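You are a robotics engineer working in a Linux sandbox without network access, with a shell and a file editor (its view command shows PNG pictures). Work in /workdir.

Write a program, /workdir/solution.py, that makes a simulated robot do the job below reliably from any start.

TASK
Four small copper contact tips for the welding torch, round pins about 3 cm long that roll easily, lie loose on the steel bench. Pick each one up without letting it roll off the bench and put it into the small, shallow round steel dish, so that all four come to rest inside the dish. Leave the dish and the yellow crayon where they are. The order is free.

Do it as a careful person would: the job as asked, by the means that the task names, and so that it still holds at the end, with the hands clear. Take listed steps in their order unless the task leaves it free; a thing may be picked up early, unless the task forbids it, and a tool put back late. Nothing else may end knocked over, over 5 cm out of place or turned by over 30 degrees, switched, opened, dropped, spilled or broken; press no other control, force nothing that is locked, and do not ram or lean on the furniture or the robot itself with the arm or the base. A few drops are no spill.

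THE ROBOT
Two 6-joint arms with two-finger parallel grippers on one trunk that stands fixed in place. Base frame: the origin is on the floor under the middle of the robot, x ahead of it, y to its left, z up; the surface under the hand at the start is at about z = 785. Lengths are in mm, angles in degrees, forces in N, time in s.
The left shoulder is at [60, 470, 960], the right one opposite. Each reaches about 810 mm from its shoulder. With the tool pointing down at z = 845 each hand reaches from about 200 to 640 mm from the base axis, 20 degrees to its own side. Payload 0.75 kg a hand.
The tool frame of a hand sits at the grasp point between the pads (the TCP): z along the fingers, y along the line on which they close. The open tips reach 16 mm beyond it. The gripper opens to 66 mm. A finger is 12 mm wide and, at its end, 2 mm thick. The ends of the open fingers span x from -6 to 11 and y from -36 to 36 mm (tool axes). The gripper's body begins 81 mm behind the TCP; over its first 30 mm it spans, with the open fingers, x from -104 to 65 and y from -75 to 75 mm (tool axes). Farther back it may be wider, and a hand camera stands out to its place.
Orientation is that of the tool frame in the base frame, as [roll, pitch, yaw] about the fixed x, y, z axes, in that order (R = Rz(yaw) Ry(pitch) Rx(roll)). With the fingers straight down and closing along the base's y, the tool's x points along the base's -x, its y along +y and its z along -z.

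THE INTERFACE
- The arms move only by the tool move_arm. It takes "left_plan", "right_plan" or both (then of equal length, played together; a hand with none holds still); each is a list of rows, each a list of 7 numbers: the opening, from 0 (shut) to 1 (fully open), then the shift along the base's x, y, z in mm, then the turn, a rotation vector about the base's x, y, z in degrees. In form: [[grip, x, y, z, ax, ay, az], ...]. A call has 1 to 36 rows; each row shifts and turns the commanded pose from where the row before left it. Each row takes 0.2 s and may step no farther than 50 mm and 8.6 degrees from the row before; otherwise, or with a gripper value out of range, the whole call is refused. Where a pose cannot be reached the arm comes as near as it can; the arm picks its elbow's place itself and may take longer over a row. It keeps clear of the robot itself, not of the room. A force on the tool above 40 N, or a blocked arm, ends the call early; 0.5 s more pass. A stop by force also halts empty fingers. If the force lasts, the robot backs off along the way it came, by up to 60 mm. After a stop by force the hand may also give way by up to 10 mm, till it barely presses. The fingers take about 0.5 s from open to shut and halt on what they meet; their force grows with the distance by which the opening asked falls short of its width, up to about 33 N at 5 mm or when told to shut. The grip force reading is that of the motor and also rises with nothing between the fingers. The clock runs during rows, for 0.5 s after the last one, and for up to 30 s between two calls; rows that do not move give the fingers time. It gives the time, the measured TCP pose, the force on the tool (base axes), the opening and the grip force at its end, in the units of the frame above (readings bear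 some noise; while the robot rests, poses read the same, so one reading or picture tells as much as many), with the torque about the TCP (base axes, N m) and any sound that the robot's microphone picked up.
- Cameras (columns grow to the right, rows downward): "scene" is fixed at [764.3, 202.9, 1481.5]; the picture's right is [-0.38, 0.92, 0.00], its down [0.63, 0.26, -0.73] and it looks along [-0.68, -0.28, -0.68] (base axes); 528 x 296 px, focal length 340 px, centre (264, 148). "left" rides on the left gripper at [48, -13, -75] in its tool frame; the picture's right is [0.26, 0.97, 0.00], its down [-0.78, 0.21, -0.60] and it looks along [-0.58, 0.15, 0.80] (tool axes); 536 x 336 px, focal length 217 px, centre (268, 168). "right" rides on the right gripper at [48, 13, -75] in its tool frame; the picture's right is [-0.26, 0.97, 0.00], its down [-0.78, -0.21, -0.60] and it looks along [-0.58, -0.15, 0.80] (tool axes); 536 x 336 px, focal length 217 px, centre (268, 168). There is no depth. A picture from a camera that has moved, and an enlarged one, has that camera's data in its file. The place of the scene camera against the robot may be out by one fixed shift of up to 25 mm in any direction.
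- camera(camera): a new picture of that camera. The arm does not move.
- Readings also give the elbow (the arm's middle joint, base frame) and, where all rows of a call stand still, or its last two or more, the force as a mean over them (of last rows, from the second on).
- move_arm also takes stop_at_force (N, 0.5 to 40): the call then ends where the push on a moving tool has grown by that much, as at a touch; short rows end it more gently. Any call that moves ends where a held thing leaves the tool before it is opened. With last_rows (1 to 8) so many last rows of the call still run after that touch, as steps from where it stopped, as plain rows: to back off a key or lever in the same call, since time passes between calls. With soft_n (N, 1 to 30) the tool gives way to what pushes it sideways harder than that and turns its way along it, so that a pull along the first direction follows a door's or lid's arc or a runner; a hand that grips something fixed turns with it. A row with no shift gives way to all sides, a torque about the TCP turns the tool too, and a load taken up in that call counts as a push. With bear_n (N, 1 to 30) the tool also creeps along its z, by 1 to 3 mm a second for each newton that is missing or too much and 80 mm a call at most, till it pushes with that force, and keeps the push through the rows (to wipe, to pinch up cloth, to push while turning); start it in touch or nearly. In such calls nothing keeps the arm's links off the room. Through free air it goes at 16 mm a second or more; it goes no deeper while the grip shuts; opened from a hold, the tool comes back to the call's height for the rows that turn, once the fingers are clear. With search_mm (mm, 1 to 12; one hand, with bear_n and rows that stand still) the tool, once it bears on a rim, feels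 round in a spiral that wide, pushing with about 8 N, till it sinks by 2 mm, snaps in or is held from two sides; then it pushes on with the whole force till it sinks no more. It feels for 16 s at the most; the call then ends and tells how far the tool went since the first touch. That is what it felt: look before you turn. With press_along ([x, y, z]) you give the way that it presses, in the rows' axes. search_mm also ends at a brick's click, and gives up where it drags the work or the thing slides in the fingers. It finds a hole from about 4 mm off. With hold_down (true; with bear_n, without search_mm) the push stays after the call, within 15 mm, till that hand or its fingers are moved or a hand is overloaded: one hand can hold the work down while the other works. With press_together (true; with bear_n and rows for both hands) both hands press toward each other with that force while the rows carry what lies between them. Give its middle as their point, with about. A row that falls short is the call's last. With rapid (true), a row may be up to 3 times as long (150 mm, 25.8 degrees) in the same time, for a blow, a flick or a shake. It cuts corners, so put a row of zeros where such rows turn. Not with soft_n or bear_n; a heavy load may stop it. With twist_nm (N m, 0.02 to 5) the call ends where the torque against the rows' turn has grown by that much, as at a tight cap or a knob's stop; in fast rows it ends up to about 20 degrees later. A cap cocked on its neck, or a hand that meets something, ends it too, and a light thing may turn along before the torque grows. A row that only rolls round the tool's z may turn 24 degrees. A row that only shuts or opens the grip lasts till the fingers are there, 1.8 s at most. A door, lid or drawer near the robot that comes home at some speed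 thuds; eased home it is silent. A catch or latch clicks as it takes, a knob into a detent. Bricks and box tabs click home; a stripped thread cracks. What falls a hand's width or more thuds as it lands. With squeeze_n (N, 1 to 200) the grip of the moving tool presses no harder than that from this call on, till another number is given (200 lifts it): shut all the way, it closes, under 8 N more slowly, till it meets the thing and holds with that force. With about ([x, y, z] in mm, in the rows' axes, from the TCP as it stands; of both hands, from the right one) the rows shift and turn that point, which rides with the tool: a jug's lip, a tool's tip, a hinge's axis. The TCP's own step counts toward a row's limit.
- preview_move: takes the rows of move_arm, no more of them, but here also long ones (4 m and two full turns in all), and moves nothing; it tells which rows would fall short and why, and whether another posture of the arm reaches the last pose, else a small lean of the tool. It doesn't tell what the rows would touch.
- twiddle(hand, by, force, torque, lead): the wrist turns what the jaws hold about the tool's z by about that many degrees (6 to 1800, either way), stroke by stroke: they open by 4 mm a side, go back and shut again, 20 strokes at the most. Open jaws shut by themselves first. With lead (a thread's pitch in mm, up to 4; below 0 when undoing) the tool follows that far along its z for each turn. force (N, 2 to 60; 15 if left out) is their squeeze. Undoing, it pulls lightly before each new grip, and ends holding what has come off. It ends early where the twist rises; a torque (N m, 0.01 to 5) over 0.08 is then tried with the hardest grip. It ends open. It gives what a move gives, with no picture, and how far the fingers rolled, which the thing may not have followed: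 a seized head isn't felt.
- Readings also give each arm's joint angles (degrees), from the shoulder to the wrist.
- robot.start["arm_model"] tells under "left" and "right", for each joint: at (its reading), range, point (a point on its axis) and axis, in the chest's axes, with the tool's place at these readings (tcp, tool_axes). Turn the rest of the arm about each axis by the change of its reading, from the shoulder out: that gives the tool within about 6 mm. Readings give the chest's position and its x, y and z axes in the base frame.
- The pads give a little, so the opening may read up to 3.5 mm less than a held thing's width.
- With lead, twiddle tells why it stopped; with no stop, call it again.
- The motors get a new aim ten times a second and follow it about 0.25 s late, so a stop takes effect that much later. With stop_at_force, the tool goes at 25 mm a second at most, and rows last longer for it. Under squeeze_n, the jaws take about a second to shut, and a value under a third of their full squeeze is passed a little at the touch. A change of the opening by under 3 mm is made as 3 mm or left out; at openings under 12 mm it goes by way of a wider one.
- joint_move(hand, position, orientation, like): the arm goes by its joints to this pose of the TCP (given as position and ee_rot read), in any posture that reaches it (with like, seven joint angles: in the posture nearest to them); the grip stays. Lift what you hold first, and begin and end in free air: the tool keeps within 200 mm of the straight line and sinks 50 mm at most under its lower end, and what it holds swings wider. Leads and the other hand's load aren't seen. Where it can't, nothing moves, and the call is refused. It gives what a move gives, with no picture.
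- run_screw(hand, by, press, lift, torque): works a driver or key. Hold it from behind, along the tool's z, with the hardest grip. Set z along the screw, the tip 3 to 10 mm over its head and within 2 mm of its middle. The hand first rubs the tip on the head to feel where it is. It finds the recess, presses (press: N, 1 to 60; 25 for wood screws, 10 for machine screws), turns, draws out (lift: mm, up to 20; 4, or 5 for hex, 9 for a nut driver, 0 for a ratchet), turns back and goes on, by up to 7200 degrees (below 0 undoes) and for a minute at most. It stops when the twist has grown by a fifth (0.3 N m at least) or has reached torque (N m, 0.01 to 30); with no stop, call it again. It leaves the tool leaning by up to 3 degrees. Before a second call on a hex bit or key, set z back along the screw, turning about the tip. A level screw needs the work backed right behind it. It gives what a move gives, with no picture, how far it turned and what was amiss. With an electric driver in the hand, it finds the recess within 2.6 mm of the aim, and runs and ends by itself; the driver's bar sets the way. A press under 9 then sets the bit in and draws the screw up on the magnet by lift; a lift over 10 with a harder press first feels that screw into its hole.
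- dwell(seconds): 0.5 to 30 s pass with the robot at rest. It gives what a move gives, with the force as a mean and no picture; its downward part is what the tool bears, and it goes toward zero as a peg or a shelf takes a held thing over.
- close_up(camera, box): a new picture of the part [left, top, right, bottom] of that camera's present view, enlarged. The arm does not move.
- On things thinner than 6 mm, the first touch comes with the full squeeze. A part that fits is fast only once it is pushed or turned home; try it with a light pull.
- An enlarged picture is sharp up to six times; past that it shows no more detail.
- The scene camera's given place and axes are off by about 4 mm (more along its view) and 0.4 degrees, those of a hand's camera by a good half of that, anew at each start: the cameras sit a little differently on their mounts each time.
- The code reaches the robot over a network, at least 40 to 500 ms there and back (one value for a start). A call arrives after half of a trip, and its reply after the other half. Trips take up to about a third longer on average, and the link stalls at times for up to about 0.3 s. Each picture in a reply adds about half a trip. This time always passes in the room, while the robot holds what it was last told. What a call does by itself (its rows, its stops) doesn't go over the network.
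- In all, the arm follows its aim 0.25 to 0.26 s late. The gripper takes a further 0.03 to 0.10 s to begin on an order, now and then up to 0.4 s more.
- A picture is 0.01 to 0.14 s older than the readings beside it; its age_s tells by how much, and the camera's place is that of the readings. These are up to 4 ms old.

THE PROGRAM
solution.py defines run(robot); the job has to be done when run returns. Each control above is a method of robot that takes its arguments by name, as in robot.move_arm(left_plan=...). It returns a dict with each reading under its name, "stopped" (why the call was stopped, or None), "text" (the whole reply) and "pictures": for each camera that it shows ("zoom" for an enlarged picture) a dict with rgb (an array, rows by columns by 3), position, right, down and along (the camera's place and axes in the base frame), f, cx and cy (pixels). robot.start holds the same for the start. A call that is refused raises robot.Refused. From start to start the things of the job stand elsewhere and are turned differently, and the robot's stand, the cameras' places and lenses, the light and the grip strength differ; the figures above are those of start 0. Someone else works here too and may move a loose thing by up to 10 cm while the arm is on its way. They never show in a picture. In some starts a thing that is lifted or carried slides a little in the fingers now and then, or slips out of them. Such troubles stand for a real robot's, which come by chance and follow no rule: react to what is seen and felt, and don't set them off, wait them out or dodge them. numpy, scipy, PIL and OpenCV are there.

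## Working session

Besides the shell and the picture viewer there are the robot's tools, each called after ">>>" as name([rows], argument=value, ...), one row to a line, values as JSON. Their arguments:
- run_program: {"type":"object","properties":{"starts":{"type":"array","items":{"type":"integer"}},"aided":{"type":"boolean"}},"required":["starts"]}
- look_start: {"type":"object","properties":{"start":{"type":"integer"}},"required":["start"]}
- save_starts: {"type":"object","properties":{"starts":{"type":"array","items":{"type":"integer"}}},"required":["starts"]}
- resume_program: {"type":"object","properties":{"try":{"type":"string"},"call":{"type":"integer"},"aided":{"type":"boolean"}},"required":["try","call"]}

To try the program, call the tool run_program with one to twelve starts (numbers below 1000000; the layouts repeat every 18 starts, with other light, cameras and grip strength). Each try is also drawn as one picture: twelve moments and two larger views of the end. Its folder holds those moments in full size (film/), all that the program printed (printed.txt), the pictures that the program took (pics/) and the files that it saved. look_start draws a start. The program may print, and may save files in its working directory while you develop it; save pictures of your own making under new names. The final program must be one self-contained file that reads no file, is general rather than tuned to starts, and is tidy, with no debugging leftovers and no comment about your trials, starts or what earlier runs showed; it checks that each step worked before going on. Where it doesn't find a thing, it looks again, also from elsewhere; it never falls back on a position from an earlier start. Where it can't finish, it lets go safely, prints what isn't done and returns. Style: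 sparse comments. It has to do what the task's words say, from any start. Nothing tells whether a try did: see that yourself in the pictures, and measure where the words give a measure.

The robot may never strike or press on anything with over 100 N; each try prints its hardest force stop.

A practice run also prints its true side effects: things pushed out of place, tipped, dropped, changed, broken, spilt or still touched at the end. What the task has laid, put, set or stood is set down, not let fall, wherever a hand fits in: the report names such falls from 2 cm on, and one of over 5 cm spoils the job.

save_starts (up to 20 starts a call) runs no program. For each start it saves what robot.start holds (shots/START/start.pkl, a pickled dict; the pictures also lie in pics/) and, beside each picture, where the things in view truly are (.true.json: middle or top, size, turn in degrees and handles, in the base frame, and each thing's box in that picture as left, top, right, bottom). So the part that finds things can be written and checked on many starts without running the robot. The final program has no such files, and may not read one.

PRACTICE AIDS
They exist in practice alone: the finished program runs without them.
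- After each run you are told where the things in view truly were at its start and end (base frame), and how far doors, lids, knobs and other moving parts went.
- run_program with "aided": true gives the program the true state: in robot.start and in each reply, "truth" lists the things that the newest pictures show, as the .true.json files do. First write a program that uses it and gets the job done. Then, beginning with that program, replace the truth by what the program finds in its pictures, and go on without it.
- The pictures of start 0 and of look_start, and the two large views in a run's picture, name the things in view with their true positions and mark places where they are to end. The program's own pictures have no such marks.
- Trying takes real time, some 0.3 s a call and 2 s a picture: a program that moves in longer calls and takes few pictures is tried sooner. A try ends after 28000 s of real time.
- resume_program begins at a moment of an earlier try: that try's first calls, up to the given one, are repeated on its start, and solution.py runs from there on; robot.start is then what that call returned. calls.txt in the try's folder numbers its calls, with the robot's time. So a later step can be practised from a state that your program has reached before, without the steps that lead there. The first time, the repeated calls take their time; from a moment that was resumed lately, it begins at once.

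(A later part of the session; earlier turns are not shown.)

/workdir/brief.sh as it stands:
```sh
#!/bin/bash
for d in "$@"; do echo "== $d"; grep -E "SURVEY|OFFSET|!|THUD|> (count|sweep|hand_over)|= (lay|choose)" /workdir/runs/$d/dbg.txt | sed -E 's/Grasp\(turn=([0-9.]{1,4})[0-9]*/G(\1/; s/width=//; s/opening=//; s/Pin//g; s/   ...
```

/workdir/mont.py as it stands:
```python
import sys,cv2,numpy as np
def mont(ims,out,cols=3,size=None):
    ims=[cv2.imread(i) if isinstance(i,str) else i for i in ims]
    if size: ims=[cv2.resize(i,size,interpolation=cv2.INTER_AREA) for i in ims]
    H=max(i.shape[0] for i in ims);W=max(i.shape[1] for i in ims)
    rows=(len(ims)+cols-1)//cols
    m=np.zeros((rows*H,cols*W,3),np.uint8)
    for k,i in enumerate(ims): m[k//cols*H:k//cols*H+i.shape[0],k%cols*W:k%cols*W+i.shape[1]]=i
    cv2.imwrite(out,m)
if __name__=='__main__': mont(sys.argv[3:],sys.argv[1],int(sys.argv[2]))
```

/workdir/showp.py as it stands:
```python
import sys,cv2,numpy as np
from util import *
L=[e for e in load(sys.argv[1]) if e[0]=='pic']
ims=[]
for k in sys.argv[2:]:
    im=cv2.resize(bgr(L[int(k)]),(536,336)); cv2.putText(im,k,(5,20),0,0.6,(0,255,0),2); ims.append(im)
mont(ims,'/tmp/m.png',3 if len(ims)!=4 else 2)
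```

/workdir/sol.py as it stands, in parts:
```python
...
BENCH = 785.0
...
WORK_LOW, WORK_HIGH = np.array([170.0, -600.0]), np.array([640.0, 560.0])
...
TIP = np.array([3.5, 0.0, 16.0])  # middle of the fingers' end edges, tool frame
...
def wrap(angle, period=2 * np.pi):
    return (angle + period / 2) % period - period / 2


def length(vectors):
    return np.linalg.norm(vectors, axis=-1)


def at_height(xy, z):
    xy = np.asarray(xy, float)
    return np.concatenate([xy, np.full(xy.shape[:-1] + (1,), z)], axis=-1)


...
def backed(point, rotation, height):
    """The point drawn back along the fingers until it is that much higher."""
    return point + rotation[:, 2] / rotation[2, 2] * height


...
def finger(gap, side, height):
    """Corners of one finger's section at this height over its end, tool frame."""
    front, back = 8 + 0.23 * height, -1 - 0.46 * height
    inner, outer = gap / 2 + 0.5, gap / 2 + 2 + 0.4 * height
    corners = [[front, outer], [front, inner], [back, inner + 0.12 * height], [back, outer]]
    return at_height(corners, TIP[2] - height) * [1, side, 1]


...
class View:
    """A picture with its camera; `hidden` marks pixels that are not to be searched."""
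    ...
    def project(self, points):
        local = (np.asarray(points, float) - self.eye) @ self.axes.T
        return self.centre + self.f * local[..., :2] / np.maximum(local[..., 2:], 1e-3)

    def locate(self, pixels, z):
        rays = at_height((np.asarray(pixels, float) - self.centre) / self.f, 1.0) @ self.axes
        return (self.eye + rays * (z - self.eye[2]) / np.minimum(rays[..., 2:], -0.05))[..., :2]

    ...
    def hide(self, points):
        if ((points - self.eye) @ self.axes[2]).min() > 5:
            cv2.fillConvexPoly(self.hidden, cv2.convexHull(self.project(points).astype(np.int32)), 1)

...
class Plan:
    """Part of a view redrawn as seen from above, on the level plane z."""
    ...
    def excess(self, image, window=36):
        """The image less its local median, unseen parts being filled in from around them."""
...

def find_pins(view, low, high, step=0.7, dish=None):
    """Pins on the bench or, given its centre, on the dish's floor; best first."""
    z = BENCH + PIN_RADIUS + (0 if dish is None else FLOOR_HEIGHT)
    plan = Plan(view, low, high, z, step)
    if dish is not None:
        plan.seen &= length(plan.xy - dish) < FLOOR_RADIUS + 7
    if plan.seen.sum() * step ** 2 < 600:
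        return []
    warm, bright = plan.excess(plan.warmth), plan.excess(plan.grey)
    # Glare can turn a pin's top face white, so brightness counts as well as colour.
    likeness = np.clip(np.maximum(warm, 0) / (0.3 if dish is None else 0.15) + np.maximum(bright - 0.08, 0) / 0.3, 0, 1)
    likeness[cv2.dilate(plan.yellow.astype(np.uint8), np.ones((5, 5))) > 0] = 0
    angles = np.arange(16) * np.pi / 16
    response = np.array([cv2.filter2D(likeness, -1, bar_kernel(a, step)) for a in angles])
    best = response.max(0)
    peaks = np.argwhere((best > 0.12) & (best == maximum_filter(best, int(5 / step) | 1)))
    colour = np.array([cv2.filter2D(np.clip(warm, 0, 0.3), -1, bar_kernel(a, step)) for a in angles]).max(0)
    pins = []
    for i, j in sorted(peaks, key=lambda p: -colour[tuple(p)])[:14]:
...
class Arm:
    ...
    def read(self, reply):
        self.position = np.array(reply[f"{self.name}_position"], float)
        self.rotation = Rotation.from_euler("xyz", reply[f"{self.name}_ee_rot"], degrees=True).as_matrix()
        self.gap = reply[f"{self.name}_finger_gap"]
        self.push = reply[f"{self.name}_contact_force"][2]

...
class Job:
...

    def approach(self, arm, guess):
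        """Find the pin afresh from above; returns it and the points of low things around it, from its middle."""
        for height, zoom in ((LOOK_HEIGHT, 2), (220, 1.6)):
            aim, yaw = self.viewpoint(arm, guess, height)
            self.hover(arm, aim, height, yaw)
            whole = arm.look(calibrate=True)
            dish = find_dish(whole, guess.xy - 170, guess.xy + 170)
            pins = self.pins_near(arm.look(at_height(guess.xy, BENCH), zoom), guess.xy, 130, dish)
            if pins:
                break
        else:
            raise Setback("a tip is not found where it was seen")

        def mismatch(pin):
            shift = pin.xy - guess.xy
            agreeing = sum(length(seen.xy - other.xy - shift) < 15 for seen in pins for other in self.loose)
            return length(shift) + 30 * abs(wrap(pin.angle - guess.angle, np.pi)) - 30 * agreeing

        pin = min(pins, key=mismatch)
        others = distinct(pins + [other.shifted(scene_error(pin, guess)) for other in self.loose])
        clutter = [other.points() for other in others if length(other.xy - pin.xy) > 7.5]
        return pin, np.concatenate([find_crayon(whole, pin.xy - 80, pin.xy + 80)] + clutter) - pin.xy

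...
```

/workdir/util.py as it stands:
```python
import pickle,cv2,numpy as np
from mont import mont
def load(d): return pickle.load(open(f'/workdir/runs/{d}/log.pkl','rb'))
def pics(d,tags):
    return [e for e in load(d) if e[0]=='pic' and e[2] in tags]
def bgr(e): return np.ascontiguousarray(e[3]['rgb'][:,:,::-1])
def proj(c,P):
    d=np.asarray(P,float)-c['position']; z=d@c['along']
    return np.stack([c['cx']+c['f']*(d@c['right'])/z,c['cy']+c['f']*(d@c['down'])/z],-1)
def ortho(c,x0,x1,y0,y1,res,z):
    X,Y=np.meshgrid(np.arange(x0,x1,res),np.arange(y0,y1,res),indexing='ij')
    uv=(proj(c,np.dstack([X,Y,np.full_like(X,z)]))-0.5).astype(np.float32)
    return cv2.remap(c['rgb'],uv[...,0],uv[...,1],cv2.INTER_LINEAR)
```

>>> run_program(starts=[113,114,115,116,117,118,119,120])

```text
start 113: the program ran to its end; ended at 309 s after 316 calls; force stops 0; side effects: none; picture: runs/014_start113/film.png
truly, at the start (base frame, mm): contact tip middle [448.0, 138.0, 788.0], turned 81.0 degrees; tip dish middle [382.0, 1.0, 806.0], turned 87.0 degrees; contact tip middle [391.0, 131.0, 788.0], turned -3.0 degrees; contact tip middle [447.0, -166.0, 788.0], turned -4.0 degrees; contact tip middle [306.0, -155.0, 788.0], turned 82.0 degrees; yellow marking crayon middle [395.0, 290.0, 790.0], turned -90.0 degrees; channel offcut middle [610.0, 56.0, 810.0], turned -92.0 degrees; channel offcut middle [610.0, -21.0, 810.0], turned -90.0 degrees; butt joint plate middle [564.0, 290.0, 787.0], turned -90.0 degrees; butt joint plate middle [616.0, 290.0, 787.0], turned -90.0 degrees; fillet base plate middle [570.0, -150.0, 787.0], turned -90.0 degrees; angle bracket middle [587.0, -150.0, 804.0], turned -90.0 degrees
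truly, at the end (base frame, mm): contact tip middle [354.0, 16.0, 802.0], turned 120.0 degrees; tip dish middle [382.0, 1.0, 806.0], turned 88.0 degrees; contact tip middle [387.0, 14.0, 802.0], turned -57.0 degrees; contact tip middle [363.0, -7.0, 802.0], turned 58.0 degrees; contact tip middle [394.0, -22.0, 802.0], turned 54.0 degrees; yellow marking crayon middle [395.0, 290.0, 790.0], turned -90.0 degrees
Setback: a tip slipped from the fingers
Setback: a tip slipped from the fingers
All four contact tips are in the dish.

start 114: the program ran to its end; ended at 328 s after 320 calls; force stops 0; side effects: none; picture: runs/014_start114/film.png
truly, at the start (base frame, mm): contact tip middle [319.0, 96.0, 788.0], turned -87.0 degrees; tip dish middle [333.0, -40.0, 806.0], turned -142.0 degrees; contact tip middle [393.0, 201.0, 788.0], turned 24.0 degrees; contact tip middle [388.0, -173.0, 788.0], turned -8.0 degrees; contact tip middle [360.0, -380.0, 788.0], turned 53.0 degrees; angle bracket middle [587.0, -150.0, 804.0], turned -90.0 degrees; fillet base plate middle [570.0, -150.0, 787.0], turned -90.0 degrees; channel offcut middle [610.0, -21.0, 810.0], turned -90.0 degrees; yellow marking crayon middle [395.0, 290.0, 790.0], turned -90.0 degrees; channel offcut middle [610.0, 56.0, 810.0], turned -92.0 degrees; near frame rail middle [745.0, -108.0, 869.0], turned -90.0 degrees
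truly, at the end (base frame, mm): contact tip middle [384.0, -44.0, 802.0], turned -58.0 degrees; tip dish middle [404.0, -36.0, 806.0], turned -139.0 degrees; contact tip middle [392.0, -20.0, 802.0], turned -61.0 degrees; contact tip middle [408.0, -54.0, 802.0], turned 53.0 degrees; contact tip middle [417.0, -19.0, 802.0], turned 55.0 degrees; yellow marking crayon middle [395.0, 290.0, 790.0], turned -90.0 degrees; butt joint plate middle [564.0, 290.0, 787.0], turned -90.0 degrees
truly, parts that move: near clamp arm turns from 0 (shut) to 85 (open) degrees: 1.3 at the start, 1.3 to 1.3 on the way, 1.3 at the end; first ram pusher slides from 0 (shut) to 25 (open) mm: 21.7 at the start, 21.7 to 21.7 on the way, 21.7 at the end; near clamp handle turns from 0 (shut) to 60 (open) degrees: -0 at the start, -0 to -0 on the way, -0 at the end
Setback: a tip slipped from the fingers
Setback: a tip slipped from the fingers
All four contact tips are in the dish.

start 115: the program ran to its end; ended at 271 s after 232 calls; force stops 0; side effects: none; picture: runs/014_start115/film.png
truly, at the start (base frame, mm): contact tip middle [354.0, 198.0, 788.0], turned -72.0 degrees; tip dish middle [339.0, 18.0, 806.0], turned -180.0 degrees; contact tip middle [399.0, 125.0, 788.0], turned -5.0 degrees; contact tip middle [354.0, -138.0, 788.0], turned 65.0 degrees; contact tip middle [428.0, -331.0, 788.0], turned -114.0 degrees; yellow marking crayon middle [395.0, 240.0, 790.0], turned -90.0 degrees; fillet base plate middle [570.0, -200.0, 787.0], turned -90.0 degrees; angle bracket middle [587.0, -200.0, 804.0], turned -90.0 degrees; channel offcut middle [610.0, -71.0, 810.0], turned -90.0 degrees; channel offcut middle [610.0, 6.0, 810.0], turned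 -92.0 degrees; butt joint plate middle [564.0, 240.0, 787.0], turned -90.0 degrees
truly, at the end (base frame, mm): contact tip middle [389.0, -5.0, 802.0], turned -55.0 degrees; tip dish middle [397.0, -21.0, 806.0], turned -178.0 degrees; contact tip middle [399.0, 19.0, 802.0], turned -6.0 degrees; contact tip middle [378.0, -27.0, 802.0], turned 55.0 degrees; contact tip middle [399.0, -41.0, 802.0], turned -128.0 degrees; yellow marking crayon middle [395.0, 240.0, 790.0], turned -90.0 degrees
truly, parts that move: near clamp arm turns from 0 (shut) to 85 (open) degrees: 1.3 at the start, 1.3 to 1.3 on the way, 1.3 at the end; near clamp handle turns from 0 (shut) to 60 (open) degrees: -0 at the start, -0 to -0 on the way, -0 at the end
Setback: a tip slipped from the fingers
Setback: a tip slipped from the fingers
All four contact tips are in the dish.

start 116: the program ran to its end; ended at 278 s after 273 calls; force stops 0; side effects: none; picture: runs/014_start116/film.png
truly, at the start (base frame, mm): contact tip middle [330.0, 213.0, 788.0], turned 13.0 degrees; tip dish middle [354.0, -7.0, 806.0], turned -4.0 degrees; contact tip middle [369.0, 189.0, 788.0], turned 103.0 degrees; contact tip middle [348.0, -167.0, 788.0], turned -48.0 degrees; contact tip middle [365.0, -282.0, 788.0], turned -100.0 degrees; yellow marking crayon middle [395.0, 290.0, 790.0], turned -90.0 degrees; angle bracket middle [587.0, -150.0, 804.0], turned -90.0 degrees; fillet base plate middle [570.0, -150.0, 787.0], turned -90.0 degrees; channel offcut middle [610.0, 56.0, 810.0], turned -92.0 degrees; channel offcut middle [610.0, -21.0, 810.0], turned -90.0 degrees; butt joint plate middle [564.0, 290.0, 787.0], turned -90.0 degrees; butt joint plate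 middle [616.0, 290.0, 787.0], turned -90.0 degrees; near frame rail middle [745.0, -108.0, 869.0], turned -90.0 degrees
truly, at the end (base frame, mm): contact tip middle [363.0, 5.0, 802.0], turned -85.0 degrees; tip dish middle [354.0, -7.0, 806.0], turned -4.0 degrees; contact tip middle [334.0, -6.0, 802.0], turned 113.0 degrees; contact tip middle [348.0, 13.0, 802.0], turned 57.0 degrees; contact tip middle [365.0, -33.0, 802.0], turned -127.0 degrees; yellow marking crayon middle [395.0, 290.0, 790.0], turned -90.0 degrees
truly, parts that move: near clamp arm turns from 0 (shut) to 85 (open) degrees: 1.3 at the start, 1.3 to 1.3 on the way, 1.3 at the end
Setback: a tip slipped from the fingers
Setback: a tip slipped from the fingers
All four contact tips are in the dish.

start 117: the program ran to its end; ended at 330 s after 271 calls; force stops 0; side effects: none; picture: runs/014_start117/film.png
truly, at the start (base frame, mm): contact tip middle [366.0, 62.0, 788.0], turned 121.0 degrees; tip dish middle [318.0, -71.0, 806.0], turned 68.0 degrees; contact tip middle [262.0, 206.0, 788.0], turned -171.0 degrees; contact tip middle [439.0, -204.0, 788.0], turned 23.0 degrees; contact tip middle [378.0, -215.0, 788.0], turned -84.0 degrees; yellow marking crayon middle [395.0, 240.0, 790.0], turned -90.0 degrees; butt joint plate middle [564.0, 240.0, 787.0], turned -90.0 degrees; angle bracket middle [587.0, -200.0, 804.0], turned -90.0 degrees; fillet base plate middle [570.0, -200.0, 787.0], turned -90.0 degrees; channel offcut middle [610.0, 6.0, 810.0], turned -92.0 degrees; butt joint plate middle [616.0, 240.0, 787.0], turned -90.0 degrees; channel offcut middle [610.0, -71.0, 810.0], turned -90.0 degrees; near frame rail middle [745.0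, -158.0, 869.0], turned -90.0 degrees
truly, at the end (base frame, mm): contact tip middle [343.0, -46.0, 802.0], turned -162.0 degrees; tip dish middle [318.0, -70.0, 806.0], turned 67.0 degrees; contact tip middle [302.0, -80.0, 802.0], turned 115.0 degrees; contact tip middle [345.0, -65.0, 802.0], turned 56.0 degrees; contact tip middle [311.0, -47.0, 802.0], turned -119.0 degrees; yellow marking crayon middle [395.0, 240.0, 790.0], turned -90.0 degrees
truly, parts that move: near clamp arm turns from 0 (shut) to 85 (open) degrees: 1.3 at the start, 1.3 to 1.3 on the way, 1.3 at the end; near clamp handle turns from 0 (shut) to 60 (open) degrees: -0 at the start, -0 to -0 on the way, -0 at the end
Setback: a tip slipped from the fingers
Setback: a tip slipped from the fingers
All four contact tips are in the dish.

start 118: the program ran to its end; ended at 312 s after 281 calls; force stops 0; side effects: none; picture: runs/014_start118/film.png
truly, at the start (base frame, mm): contact tip middle [333.0, 167.0, 788.0], turned 166.0 degrees; tip dish middle [356.0, -16.0, 806.0], turned -162.0 degrees; contact tip middle [457.0, 152.0, 788.0], turned 10.0 degrees; contact tip middle [334.0, -149.0, 788.0], turned 110.0 degrees; contact tip middle [406.0, -201.0, 788.0], turned -13.0 degrees; angle bracket middle [587.0, -150.0, 804.0], turned -90.0 degrees; fillet base plate middle [570.0, -150.0, 787.0], turned -90.0 degrees; yellow marking crayon middle [395.0, 290.0, 790.0], turned -90.0 degrees; channel offcut middle [610.0, -21.0, 810.0], turned -90.0 degrees; channel offcut middle [610.0, 56.0, 810.0], turned -92.0 degrees; butt joint plate middle [564.0, 290.0, 787.0], turned -90.0 degrees; near frame rail middle [746.0, -108.0, 869.0], turned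 -90.0 degrees
truly, at the end (base frame, mm): contact tip middle [360.0, 0.0, 802.0], turned 123.0 degrees; tip dish middle [356.0, -16.0, 806.0], turned -162.0 degrees; contact tip middle [334.0, -15.0, 802.0], turned -49.0 degrees; contact tip middle [348.0, -48.0, 802.0], turned -72.0 degrees; contact tip middle [363.0, -31.0, 802.0], turned 56.0 degrees; yellow marking crayon middle [395.0, 290.0, 790.0], turned -90.0 degrees
truly, parts that move: near clamp arm turns from 0 (shut) to 85 (open) degrees: 1.3 at the start, 1.3 to 1.3 on the way, 1.3 at the end
Setback: a tip slipped from the fingers
Setback: a tip slipped from the fingers
All four contact tips are in the dish.

start 119: the program ran to its end; ended at 423 s after 355 calls; force stops 0; side effects: none; picture: runs/014_start119/film.png
truly, at the start (base frame, mm): contact tip middle [356.0, 112.0, 788.0], turned 102.0 degrees; tip dish middle [417.0, -51.0, 806.0], turned 87.0 degrees; contact tip middle [362.0, 212.0, 788.0], turned 9.0 degrees; contact tip middle [323.0, -214.0, 788.0], turned 154.0 degrees; contact tip middle [433.0, -232.0, 788.0], turned -108.0 degrees; yellow marking crayon middle [395.0, 240.0, 790.0], turned -90.0 degrees; angle bracket middle [587.0, -200.0, 804.0], turned -90.0 degrees; fillet base plate middle [570.0, -200.0, 787.0], turned -90.0 degrees; channel offcut middle [610.0, -71.0, 810.0], turned -90.0 degrees; channel offcut middle [610.0, 6.0, 810.0], turned -92.0 degrees; butt joint plate middle [564.0, 240.0, 787.0], turned -90.0 degrees
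truly, at the end (base frame, mm): contact tip middle [401.0, -50.0, 802.0], turned 129.0 degrees; tip dish middle [421.0, -50.0, 806.0], turned 94.0 degrees; contact tip middle [448.0, -31.0, 802.0], turned 45.0 degrees; contact tip middle [413.0, -23.0, 802.0], turned -121.0 degrees; contact tip middle [425.0, -66.0, 802.0], turned -125.0 degrees; yellow marking crayon middle [395.0, 240.0, 790.0], turned -90.0 degrees
truly, parts that move: near clamp arm turns from 0 (shut) to 85 (open) degrees: 1.3 at the start, 1.3 to 1.3 on the way, 1.3 at the end; near clamp handle turns from 0 (shut) to 60 (open) degrees: -0 at the start, -0 to -0 on the way, -0 at the end
Setback: a tip slipped from the fingers
Setback: a tip is not seen under the fingers
Setback: a tip slipped from the fingers
All four contact tips are in the dish.

start 120: the program ran to its end; ended at 307 s after 283 calls; force stops 0; side effects: none; picture: runs/014_start120/film.png
truly, at the start (base frame, mm): contact tip middle [388.0, 97.0, 788.0], turned -100.0 degrees; tip dish middle [316.0, -59.0, 806.0], turned -87.0 degrees; contact tip middle [399.0, 227.0, 788.0], turned 87.0 degrees; contact tip middle [477.0, -99.0, 788.0], turned 83.0 degrees; contact tip middle [416.0, -234.0, 788.0], turned 47.0 degrees; yellow marking crayon middle [395.0, 290.0, 790.0], turned -90.0 degrees; angle bracket middle [587.0, -150.0, 804.0], turned -90.0 degrees; fillet base plate middle [570.0, -150.0, 787.0], turned -90.0 degrees; channel offcut middle [610.0, 56.0, 810.0], turned -92.0 degrees
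truly, at the end (base frame, mm): contact tip middle [304.0, -43.0, 802.0], turned -65.0 degrees; tip dish middle [316.0, -59.0, 806.0], turned -87.0 degrees; contact tip middle [333.0, -42.0, 802.0], turned 128.0 degrees; contact tip middle [329.0, -60.0, 802.0], turned -24.0 degrees; contact tip middle [337.0, -93.0, 802.0], turned 44.0 degrees; yellow marking crayon middle [395.0, 290.0, 790.0], turned -90.0 degrees; butt joint plate middle [564.0, 290.0, 787.0], turned -90.0 degrees
truly, parts that move: near clamp arm turns from 0 (shut) to 85 (open) degrees: 1.3 at the start, 1.3 to 1.3 on the way, 1.3 at the end; near clamp handle turns from 0 (shut) to 60 (open) degrees: -0 at the start, -0 to -0 on the way, -0 at the end
Setback: a tip slipped from the fingers
Setback: a tip slipped from the fingers
Setback: a tip slipped from the fingers
All four contact tips are in the dish.
```

```bash
cd /workdir && for s in 113 114 115 116 117 118 119 120; do ./brief.sh 014_start$s | grep -E "==|INJ|Setback|SURVEY|room-|room[0-9]\)|sweep" | sed -E 's/ s0\.[0-9]+//g; s/\[\( */[/g; s/SURVEY/S/' | cut -c1-230; done; grep -B8 "carry Dropped\|lay Dropped\|touch_down Dropped" runs/014_start120/dbg.txt | cut -c1-200 | tail -12
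```

```text
== 014_start113
 S [388.8 -12.7] loose [[ 312.9 -168.7] 82),([ 453.1 -180.6] -5),([455.8 123. ] 81),([398.7 116.4] -4)] in []
 = choose_grasp G(q0 l0 r0 o24 room49) [1.4 3. ] h 52.6 e 0.0; [1.6 3.1] h 15.4 e 0.0; [0.9 2.4] h -0.1 e -0.2; ! INJECTED DROP 110
 S [386.2 -0.6] loose [[ 449.7 -168.5] -5),([ 333.9 -112. ] 83),([452.4 135.1] 81),([395.3 128.5] -4)] in []
 = choose_grasp G(q2 l0 r0 o24 room28) [-6.1 3.3] h 57.8 e 0.0; [-5.4 5. ] h 19.2 e 0.0; [-3. 1.] h 0.3 e 1.8; [-1.2 0.9] h 0.3 e 1.6; ! INJECTED DROP 88
 S [377.5 7.2] loose [[387.2 136.2] -4),([408.4 111.4] 262)] in [[ 12.4 -23. ] 54),([-18.6 -8.5] 59)]
 S [378.8 1.8] loose [] in [[-28.8 14.5] 120),([ 11.7 -23.2] 54),([ 4.6 12.9] 303),([-19.3 -8.9] 59)]
== 014_start114
 S [321.2 -40. ] loose [[ 349.4 -379.6] 53),([381.8 202. ] 24),([307.9 96.5] 272),([ 376.8 -172.5] 353)] in []
 = choose_grasp G(q0 l0 r0 o24 room146) [ 1.4 -1.9] h 51.0 e 0.0; [ 0.3 -1. ] h 14.6 e 0.0; [1.6 0.7] h -0.3 e 0.1; ! INJECTED DROP 110
 S [403.8 -37.5] loose [[392.4 199.9] 24),([ 387. -174.6] 352),([318.3 94.4] 272),([ 346.9 -175.9] 51)] in []
 = choose_grasp G(q0 l0 r0 o24 room28) [ 2.6 -1.8] h 52.6 e 0.1; [ 1. -1.2] h 17.7 e 0.1; [-0.1 -0.6] h -0.2 e 0.1; ! INJECTED DROP 88
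 S [408.8 -36.2] loose [[ 393. -140.8] 349),([ 348. -175.4] 51)] in [[-23.7 -8.6] 302),([-12.5 18.7] 303)]
 = choose_grasp G(q0 l0 r10 o24 room8) [2.1 8.3] h 59.7 e 0.1; [3.5 5.3] h 16.4 e 0.1; [1.4 0.7] h 2.2 e 0.2; = lay True
 S [403.8 -37.5] loose [] in [[-19.9 -8.2] 303),([ 3.7 -18.5] 52),([-12.1 15.9] 299),([13.1 17. ] 56)]
== 014_start115
 S [327.5 32.5] loose [[389.2 139. ] 354),([344.2 212.7] 289),([ 418.9 -319.8] 245),([ 344.3 -125.9] 64)] in []
 = choose_grasp G(q0 l0 r0 o24 room13) [-2.1 -1.1] h 55.2 e 0.0; [ 1.3 -1. ] h 14.8 e 0.0; [-1.3 -1. ] h -0.3 e 1.1; ! INJECTED DROP 30
 S [396.2 -20. ] loose [[354.3 200.3] 290),([ 428.9 -332.2] 245),([ 354.4 -138.3] 63)] in [[ 2.8 39.5] -6)]
 = choose_grasp G(q0 l0 r0 o24 room25) [-0.5 3.7] h 53.3 e 0.4; [-1. 3.3] h 14.6 e 0.4; [ 0.3 -0.6] h -0.2 e -0.4; ! INJECTED DROP 100
 S [393.8 -12.5] loose [[ 353.1 -126.6] 63)] in [[ 3.2 -20.1] 230),([ 3.1 39.6] -5),([-7.3 16.1] 306)]
 S [395. -11.2] loose [] in [[ 2.6 -21.3] 230),([-7.8 15. ] 307),([ 2.6 38.5] -5),([-18.5 -7.9] 54)]
== 014_start116
 S [361.2 -5. ] loose [[336.7 215.8] 13),([376.3 191.9] 104),([ 375.7 -281. ] 258),([ 357.6 -165.8] 312)] in []
 = choose_grasp G(q0 l0 r0 o24 room25) [-1.9 6.9] h 53.6 e 0.0; [2.8 3.1] h 15.0 e 0.0; [ 0.1 -0.6] h 0.1 e 1.4; ! INJECTED DROP 110
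 S [353.8 -11.2] loose [[343.7 115.4] 10),([368.3 185.3] 104),([ 367.7 -287.7] 258),([ 349.6 -172.5] 311)] in []
 = choose_grasp G(q2 l0 r0 o24 room92) [1. 0.6] h 51.7 e 0.0; [1.1 0.2] h 15.4 e 0.0; [-1.8 0.3] h 0.0 e 0.1; ! INJECTED DROP 88
 S [351.2 -7.5] loose [[ 358.7 -115. ] 248),([ 348.1 -168.5] 312)] in [[ 8.3 13.8] 298),([-18.9 0. ] 114)]
 = choose_grasp G(q2 l8 r0 o24 room8) [6.3 0.8] h 52.4 e 0.1; [2.6 0.5] h 15.0 e 0.1; [-0.6 -1.2] h 1.0 e -1.2; = lay True
 S [351.2 -11.2] loose [] in [[-5.5 19.1] 56),([ 11.3 -27.1] 231),([ 9.6 12.1] 274),([-20.1 0.2] 115)]
== 014_start117
 S [325. -70.] loose [[374.1 62.9] 122),([ 446.4 -204.3] 23),([ 385.4 -214.9] 275),([270.2 207.5] 188)] in []
 = choose_grasp G(q2 l0 r0 o24 room23) [-1.1 -4.2] h 51.5 e 0.0; [-1.6 -1.5] h 17.6 e 0.0; [-2. -2.] h -0.4 e 1.1; ! INJECTED DROP 30
 S [315. -76.2] loose [[ 437. -209.6] 23),([ 376.1 -220.3] 276),([260.9 202.2] 188)] in [[25.5 24.4] 196)]
 = choose_grasp G(q2 l0 r0 o24 room140) [-4.8 -2.7] h 50.7 e 1.1; [-2.2 -2. ] h 16.5 e 1.1; [-1.5 -1.4] h 0.0 e 0.5; ! INJECTED DROP 100
 S [316.2 -76.2] loose [[295. 32.8] 190)] in [[25.3 23.9] 196),([-6.1 22.5] 241),([28.3 5. ] 55)]
 = choose_grasp G(q2 l0 r0 o17 room8) [-3.3 -2.1] h 51.6 e 0.5; [-3.9 -0.7] h 15.7 e 0.5; [-1.1 -1. ] h -0.3 e 0.9; = lay True
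 S [316.2 -75. ] loose [] in [[-14.8 -10.9] 117),([25.2 23. ] 195),([-6.2 21.8] 242),([28. 4.] 54)]
== 014_start118
 S [347.5 6.7] loose [[448.3 174.2] 9),([325. 189.3] 165),([ 325.9 -126.3] 110),([ 397.5 -178.4] 345)] in []
 = choose_grasp G(q0 l0 r0 o24 room54) [-1.4 3.7] h 55.1 e 0.0; [2.4 1.6] h 15.2 e 0.0; [-2.5 2.3] h -0.1 e 1.2; [-2. 1.3] h -0.3 e 1.2; ! INJECTED DROP 100
 S [353.8 -19.5] loose [[332. 163.] 165),([414.2 79.6] 10),([ 332.8 -152.5] 110),([ 404.5 -204.5] 346)] in []
 = choose_grasp G(q0 l0 r0 o24 room9) [1.5 1.6] h 56.0 e 1.2; [2.2 2.7] h 16.9 e 1.2; [-0.7 2. ] h -0.0 e 1.7; = lay True
 = choose_grasp G(q0 l0 r0 o24 room16) [-3.9 -6.3] h 51.3 e 0.0; [-1.4 -2. ] h 15.5 e 0.0; [-2.4 -4.1] h 0.0 e 1.7; [ 0.2 -1.2] h -0.3 e 1.7; ! INJECTED DROP 30
 S [350. -19.9] loose [[ 399.9 -204.8] 347)] in [[ 4.1 16.2] 124),([-22.4 0.9] 311),([ -4.8 -31.6] 284)]
 S [355. -18.1] loose [] in [[ 5.1 16.2] 123),([-21.5 1. ] 311),([ -7.2 -32.6] 289),([ 7.8 -15.8] 56)]
== 014_start119
 S [402.5 -45. ] loose [[349. 217.3] 9),([342.7 117.1] 100),([ 418.3 -226.7] 69),([ 309. -208.1] 148)] in []
 = choose_grasp G(q0 l0 r0 o24 room23) [-0.9 -5.4] h 50.7 e 0.0; [-1.8 -1.8] h 14.9 e 0.0; [ 0.8 -1. ] h -0.3 e -1.1; ! INJECTED DROP 88
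 S [417.5 -47.5] loose [[398.6 50.4] 12),([ 433.1 -228.3] 69),([357.6 115.7] 100),([ 323.8 -209.5] 149)] in []
 = choose_grasp G(q0 l0 r-20 o24 room11) [ -7.3 -22.3] h 55.6 e -1.1; [-0.6 -9.2] h 19.1 e -1.1; ! sight Setback('a tip is not seen under the fingers')
 ! pick Setback('a tip is not seen under the fingers')
 S [417.5 -47.5] loose [[398.7 50.5] 11),([357.7 115.7] 100),([ 433.1 -228.3] 69),([ 323.9 -209.6] 149)] in []
 = choose_grasp G(q2 l0 r0 o24 room62) [ 2.4 -2. ] h 50.3 e 0.8; [ 1.6 -1.5] h 18.3 e 0.8; [-1.2 0.3] h 0.3 e 0.7; ! INJECTED DROP 110
 S [416.2 -55. ] loose [[397.7 42.3] 11),([ 356.5 -160.6] 153)] in [[ 3. -15.7] 229),([-19.2 3.1] 122)]
 S [420. -46.2] loose [] in [[ 3.9 -15.7] 236),([26.9 19. ] 46),([-8.4 26.4] 237),([-20.4 0.2] 129)]
== 014_start120
 S [301.2 -46.2] loose [[ 403. -222.9] 46),([373.7 111.1] 261),([464.1 -86.5] 83),([384.3 242. ] 88)] in []
 = choose_grasp G(q0 l0 r0 o24 room64) [2.3 8.5] h 51.3 e 0.0; [3.1 2.7] h 16.3 e 0.0; [3.6 0.4] h -0.5 e -0.5; [ 2.9 -1.1] h -0.3 e -0.5; [ 2. -1.1] h -0.2 e -0.4; ! INJECTED DROP 30
 S [313.8 -61.2] loose [[386.7 95.8] 261),([ 477. -101.7] 84),([397.3 226.9] 89)] in [[ 21.3 -34.7] 42)]
 = choose_grasp G(q0 l0 r0 o24 room52) [3.8 2.2] h 56.1 e -0.4; [7.2 0.9] h 12.6 e -0.4; [ 2.6 -0.3] h -0.2 e -2.0; [ 0.3 -0.6] h -0.1 e -2.2; ! INJECTED DROP 100
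 S [315. -63.8] loose [[ 426.6 -100.7] 86)] in [[ 21.3 -34.6] 42),([-12. 15.9] 297),([16.9 14.1] 119)]
 = choose_grasp G(q2 l0 r0 o24 room8) [-7.4 -4.1] h 59.5 e -1.5; [-5.7 -2.4] h 13.9 e -1.5; [-1.9 -1.9] h -0.0 e -2.5; r 292.5 20 [-113.2 27.8 -0.7] -> [342.1, -88.8, 866.6] [179.7, -4.6, -159.0] F 2.2 g 0.0 stopped in row 15 (rig
 S [317.5 -67.5] loose [] in [[13.9 -1.2] 336),([ 21.7 -34. ] 42),([-11.8 16.6] 297),([18.3 16.9] 131)]
    r 236.1 1 [0.1 0.1 5. ] -> [388.9, -79.7, 871.4] [178.8, -1.8, -93.6] F -4.4 g 0.0  
    ! carry Dropped('a tip slipped from the fingers')
--
    OFFSET [-1.9 -1.9] h -0.0 herr -2.5
   r 285.5 4 [0. 0. 0.] -> [432.8, -108.1, 798.3] [179.4, -0.4, 87.6] F 7.6 g 6.6  
   = pick Pin([ 429.3 -103.8] 87 s0.87)
  > deliver
   > carry
    r 287.4 6 [-0.7 -0.4 76.2] -> [424.0, -112.4, 846.1] [-178.1, 1.9, 87.8] F -7.8 g 6.6  
    r 288.4 1 [-0.2 -0.1 14.7] -> [424.4, -112.1, 861.2] [-178.0, 1.9, 87.8] F -7.9 g 6.6  
    r 292.5 20 [-113.2   27.8   -0.7] -> [342.1, -88.8, 866.6] [179.7, -4.6, -159.0] F 2.2 g 0.0 stopped in row 15 (right hand): the held thing left the tool; the commanded pose is now the measured TH
    ! carry Dropped('a tip slipped from the fingers')
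```

```bash
cd /workdir && grep -B32 -m1 "! sight" runs/014_start119/dbg.txt | cut -c1-150 | grep -v "^ *l .* 1 \[" ; k=$(grep -B3 -m1 "! sight" runs/014_start119/dbg.txt | grep -o "pic [0-9]*" | cut -d' ' -f2); python3 showp.py 014_start119 $((k-3)) $((k-1)) $k
```

```text
     pic 33 {'camera': 'left', 'box': [135, 17, 403, 185]}
     = find_pins [Pin([393.4  54.1] 9 s0.81)]
     = sight Pin([393.4  54.1] 9 s0.81)
     OFFSET [ -7.3 -22.3] h 55.6 herr -1.1
    pic 34 {'camera': 'scene'}
    = find_dish [422.5 -43.8]
    l 81.2 6 [ -3.6 -17.6 -35.8] -> [394.4, 67.0, 818.6] [-160.1, -0.3, -170.6] F 4.3 g 24.1  
    > sight
     pic 35 {'camera': 'left', 'box': [162, 51, 376, 185]}
     = find_pins [Pin([392.9  51.8] 9 s0.68)]
     = sight Pin([392.9  51.8] 9 s0.68)
     OFFSET [-0.6 -9.2] h 19.1 herr -1.1
    = line_up [Pin([392.9  51.8] 9 s0.68),G(q0 l0 r-20 o24 room11)]
   > touch_down
    = touch_down True
   > sight
    pic 36 {'camera': 'left', 'box': [182, 74, 361, 186]}
    = find_pins []
    ! sight Setback('a tip is not seen under the fingers')
```

View /tmp/m.png

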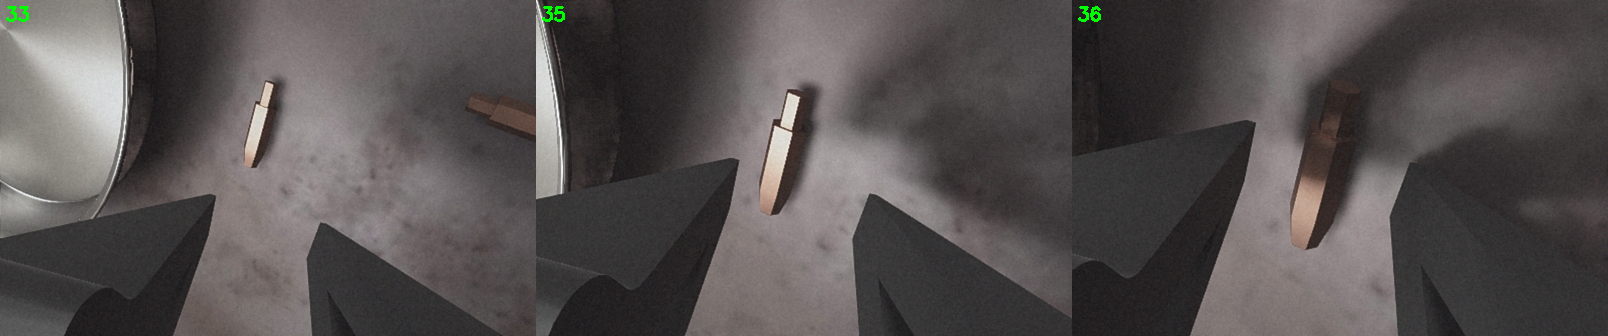

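```bash
cd /workdir && cat > tsight.py <<'E'
import sys,glob,numpy as np,cv2,importlib
from util import *
import sol
from sol import *
def sights(d):
    L=load(d); st=L[0][1]; last={h:st for h in ('left','right')}; k=-1
    for i,e in enumerate(L):
        if e[0]=='move': last[e[1]]=e[5]
        if e[0]=='pic':
            k+=1
            if e[2][-1:]==('sight',):
                h=e[1]; r=last[h]; v=View(e[3]); R=Rotation.from_euler('xyz',r[h+'_ee_rot'],degrees=True).as_matrix(); p=np.array(r[h+'_position'])
                for s in (-1,1): v.hide(p+np.r_[finger(r[h+'_finger_gap'],s,0),finger(r[h+'_finger_gap'],s,72)]@R.T)
                tip=p+R@TIP
                yield k,v,backed(tip,R,BENCH+3-tip[2])[:2],tip[2]-BENCH
if __name__=='__main__':
    for k,v,xy,h in sights('014_start119'):
        if k==36:
            plan=Plan(v,xy-37,xy+37,BENCH+3.6,0.5); warm,bright=plan.excess(plan.warmth),plan.excess(plan.grey)
            ims=[np.clip(a,0,1) for a in (warm/0.3,(bright-0.08)/0.3,np.exp(plan.grey)/255)]
            cv2.imwrite('/tmp/m.png',cv2.resize(np.hstack(ims)*255,None,fx=2.5,fy=2.5))
            def tr(f,ev,a):
                if f.f_code.co_name=='find_pins':
                    def t2(f,ev,a):
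                        if ev=='line' and 'if real and visible' in open('sol.py').read().split('\n')[f.f_lineno-1]: print({n:np.round(f.f_locals[n],2) for n in ('pose','contrast','copper','edge','visible')})
                        return t2
                    return t2
            sys.settrace(tr); print(find_pins(v,xy-37,xy+37,0.5),xy); sys.settrace(None)
E
python3 tsight.py
```

```text
{'pose': array([393.64,  52.62,  70.21,  -0.68]), 'contrast': np.float64(0.21), 'copper': np.float32(-0.0), 'edge': np.float32(0.03), 'visible': np.float32(0.8)}
{'pose': array([398.24,  44.32,  10.34,  -2.47]), 'contrast': np.float64(0.3), 'copper': np.float32(0.02), 'edge': np.float32(0.09), 'visible': np.float32(0.96)}
{'pose': array([400.53,  60.48,  48.52,  -2.39]), 'contrast': np.float64(0.42), 'copper': np.float32(0.02), 'edge': np.float32(0.04), 'visible': np.float32(1.0)}
{'pose': array([ 3.8286e+02,  3.7300e+01,  8.1440e+01, -3.6000e-01]), 'contrast': np.float64(0.42), 'copper': np.float32(0.0), 'edge': np.float32(0.08), 'visible': np.float32(0.91)}
{'pose': array([370.2 ,  66.13,  78.  ,  -0.94]), 'contrast': np.float64(0.29), 'copper': np.float32(0.0), 'edge': np.float32(0.07), 'visible': np.float32(0.85)}
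{'pose': array([385.38,  58.47,  -0.95,  -1.6 ]), 'contrast': np.float64(0.35), 'copper': np.float32(-0.0), 'edge': np.float32(0.08), 'visible': np.float32(0.99)}
[] [394.19584017  51.4978065 ][ WARN:0@0.315] global loadsave.cpp:1063 imwrite_ Unsupported depth image for selected encoder is fallbacked to CV_8U.
```

View /tmp/m.png

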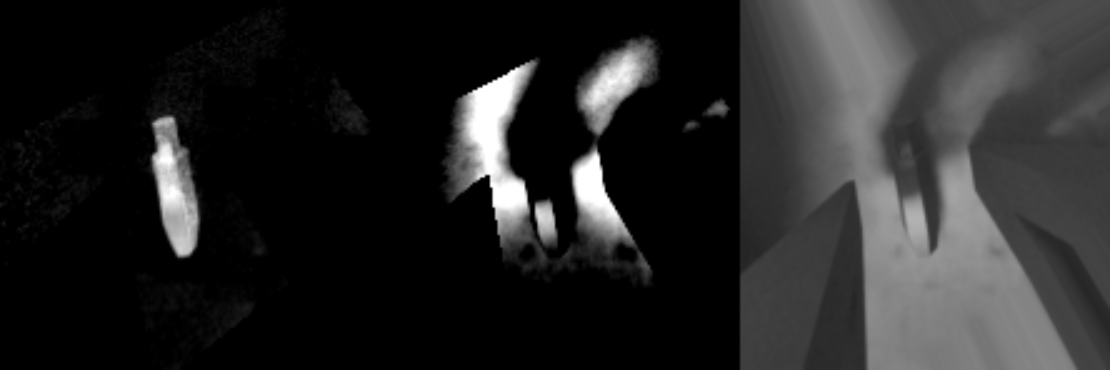

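```bash
cd /workdir && python3 - <<'E'
s=open('sol.py').read()
def rep(a,b,n=1):
    global s
    assert s.count(a)==n,(a,s.count(a))
    s=s.replace(a,b)
rep('''def find_pins(view, low, high, step=0.7, dish=None):
    """Pins on the bench or, given its centre, on the dish's floor; best first."""
''','''def find_pins(view, low, high, step=0.7, dish=None, glare=True):
    """Pins on the bench or, given its centre, on the dish's floor; best first.

    Glare can turn a pin's top face white, so brightness counts as well as colour unless that is switched off.
    """
''')
rep('''    warm, bright = plan.excess(plan.warmth), plan.excess(plan.grey)
    # Glare can turn a pin's top face white, so brightness counts as well as colour.
''','''    warm, bright = plan.excess(plan.warmth), plan.excess(plan.grey) * glare
''')
open('sol.py','w').write(s)
E
cat > tsight2.py <<'E'
from tsight import *
from multiprocessing import Pool
def one(d):
    out=[]
    for k,v,xy,h in sights(d):
        r=[]
        for g in (True,False):
            ps=[p for p in find_pins(v,xy-45,xy+45,0.5,glare=g) if length(p.xy-xy)<22]
            r.append(min(ps,key=lambda p:length(p.xy-xy)) if ps else None)
        out.append((d,k,h,*r))
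    return out
if __name__=='__main__':
    ds=[d.split('/')[1] for p in sys.argv[1:] for d in sorted(glob.glob('runs/'+p))]
    R=sum(Pool(4).map(one,ds),[])
    print(len(R),'missA',[(d,k) for d,k,h,a,b in R if a is None],'missB',sum(b is None for *_,b in R))
    both=[(d,k,h,a,b) for d,k,h,a,b in R if a and b]
    win=[x for x in both if x[4].score>x[3].score]
    print(len(both),len(win),np.percentile([length(a.xy-b.xy) for *_,a,b in win],[50,90,99,100]).round(2))
    for d,k,h,a,b in win:
        if length(a.xy-b.xy)>1.0 or abs(wrap(a.angle-b.angle,np.pi))>0.1: print(d,k,round(h),round(a.score,2),round(b.score,2),round(length(a.xy-b.xy),1),round(np.degrees(wrap(a.angle-b.angle,np.pi))))
E
nproc; time python3 tsight2.py '012*' '013*' '014*'
```

```text
2
341 missA [('012_start107', 34), ('013_start23', 52), ('014_start119', 36)] missB 1
338 59 [0.08 0.25 0.55 0.69]
real	0m34.619s
user	1m4.504s
sys	0m2.369s
```

```bash
cd /workdir && cat > tboth.py <<'E'
from tsight import *
from multiprocessing import Pool
def one(d):
    L=load(d); k=-1; out=[]; n=0
    for e in L:
        if e[0]!='pic': continue
        k+=1
        if 'box' not in e[5] or e[2][-1] not in ('survey','approach','sweep'): continue
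        if e[2][-1]=='survey' and (e[5]['box'][2]-e[5]['box'][0])<160: continue
        v=View(e[3]); lo,hi=WORK_LOW,WORK_HIGH
        if e[1]!='scene':
            c=v.locate(v.size/2,BENCH); lo,hi=np.maximum(lo,c-150),np.minimum(hi,c+150)
        a,b=(find_pins(v,lo,hi,glare=g) for g in (True,False)); n+=len(a)
        for p in b:
            if not any(length(p.xy-q.xy)<6 for q in a):
                u=v.project(at_height(p.xy,BENCH+3)).astype(int); im=cv2.copyMakeBorder(bgr(e),40,40,40,40,0)
                out.append((d,k,e[2][-1],round(p.score,2),im[u[1]:u[1]+80,u[0]:u[0]+80]))
    return n,out
if __name__=='__main__':
    ds=[d.split('/')[1] for p in sys.argv[1:] for d in sorted(glob.glob('runs/'+p))]
    R=Pool(2).map(one,ds); print(sum(r[0] for r in R)); X=sum((r[1] for r in R),[]); ims=[]
    for d,k,t,s,im in X:
        im=cv2.resize(im,(120,120)); cv2.putText(im,f'{d[-3:]} {t[:2]} {s}',(2,12),0,0.4,(0,255,0),1); ims.append(im)
    print(len(X)); mont(ims,'/tmp/m.png',12)
E
time python3 tboth.py '012*' '014*'
```

```text
657
8
real	6m3.665s
user	10m32.191s
sys	0m12.514s
```

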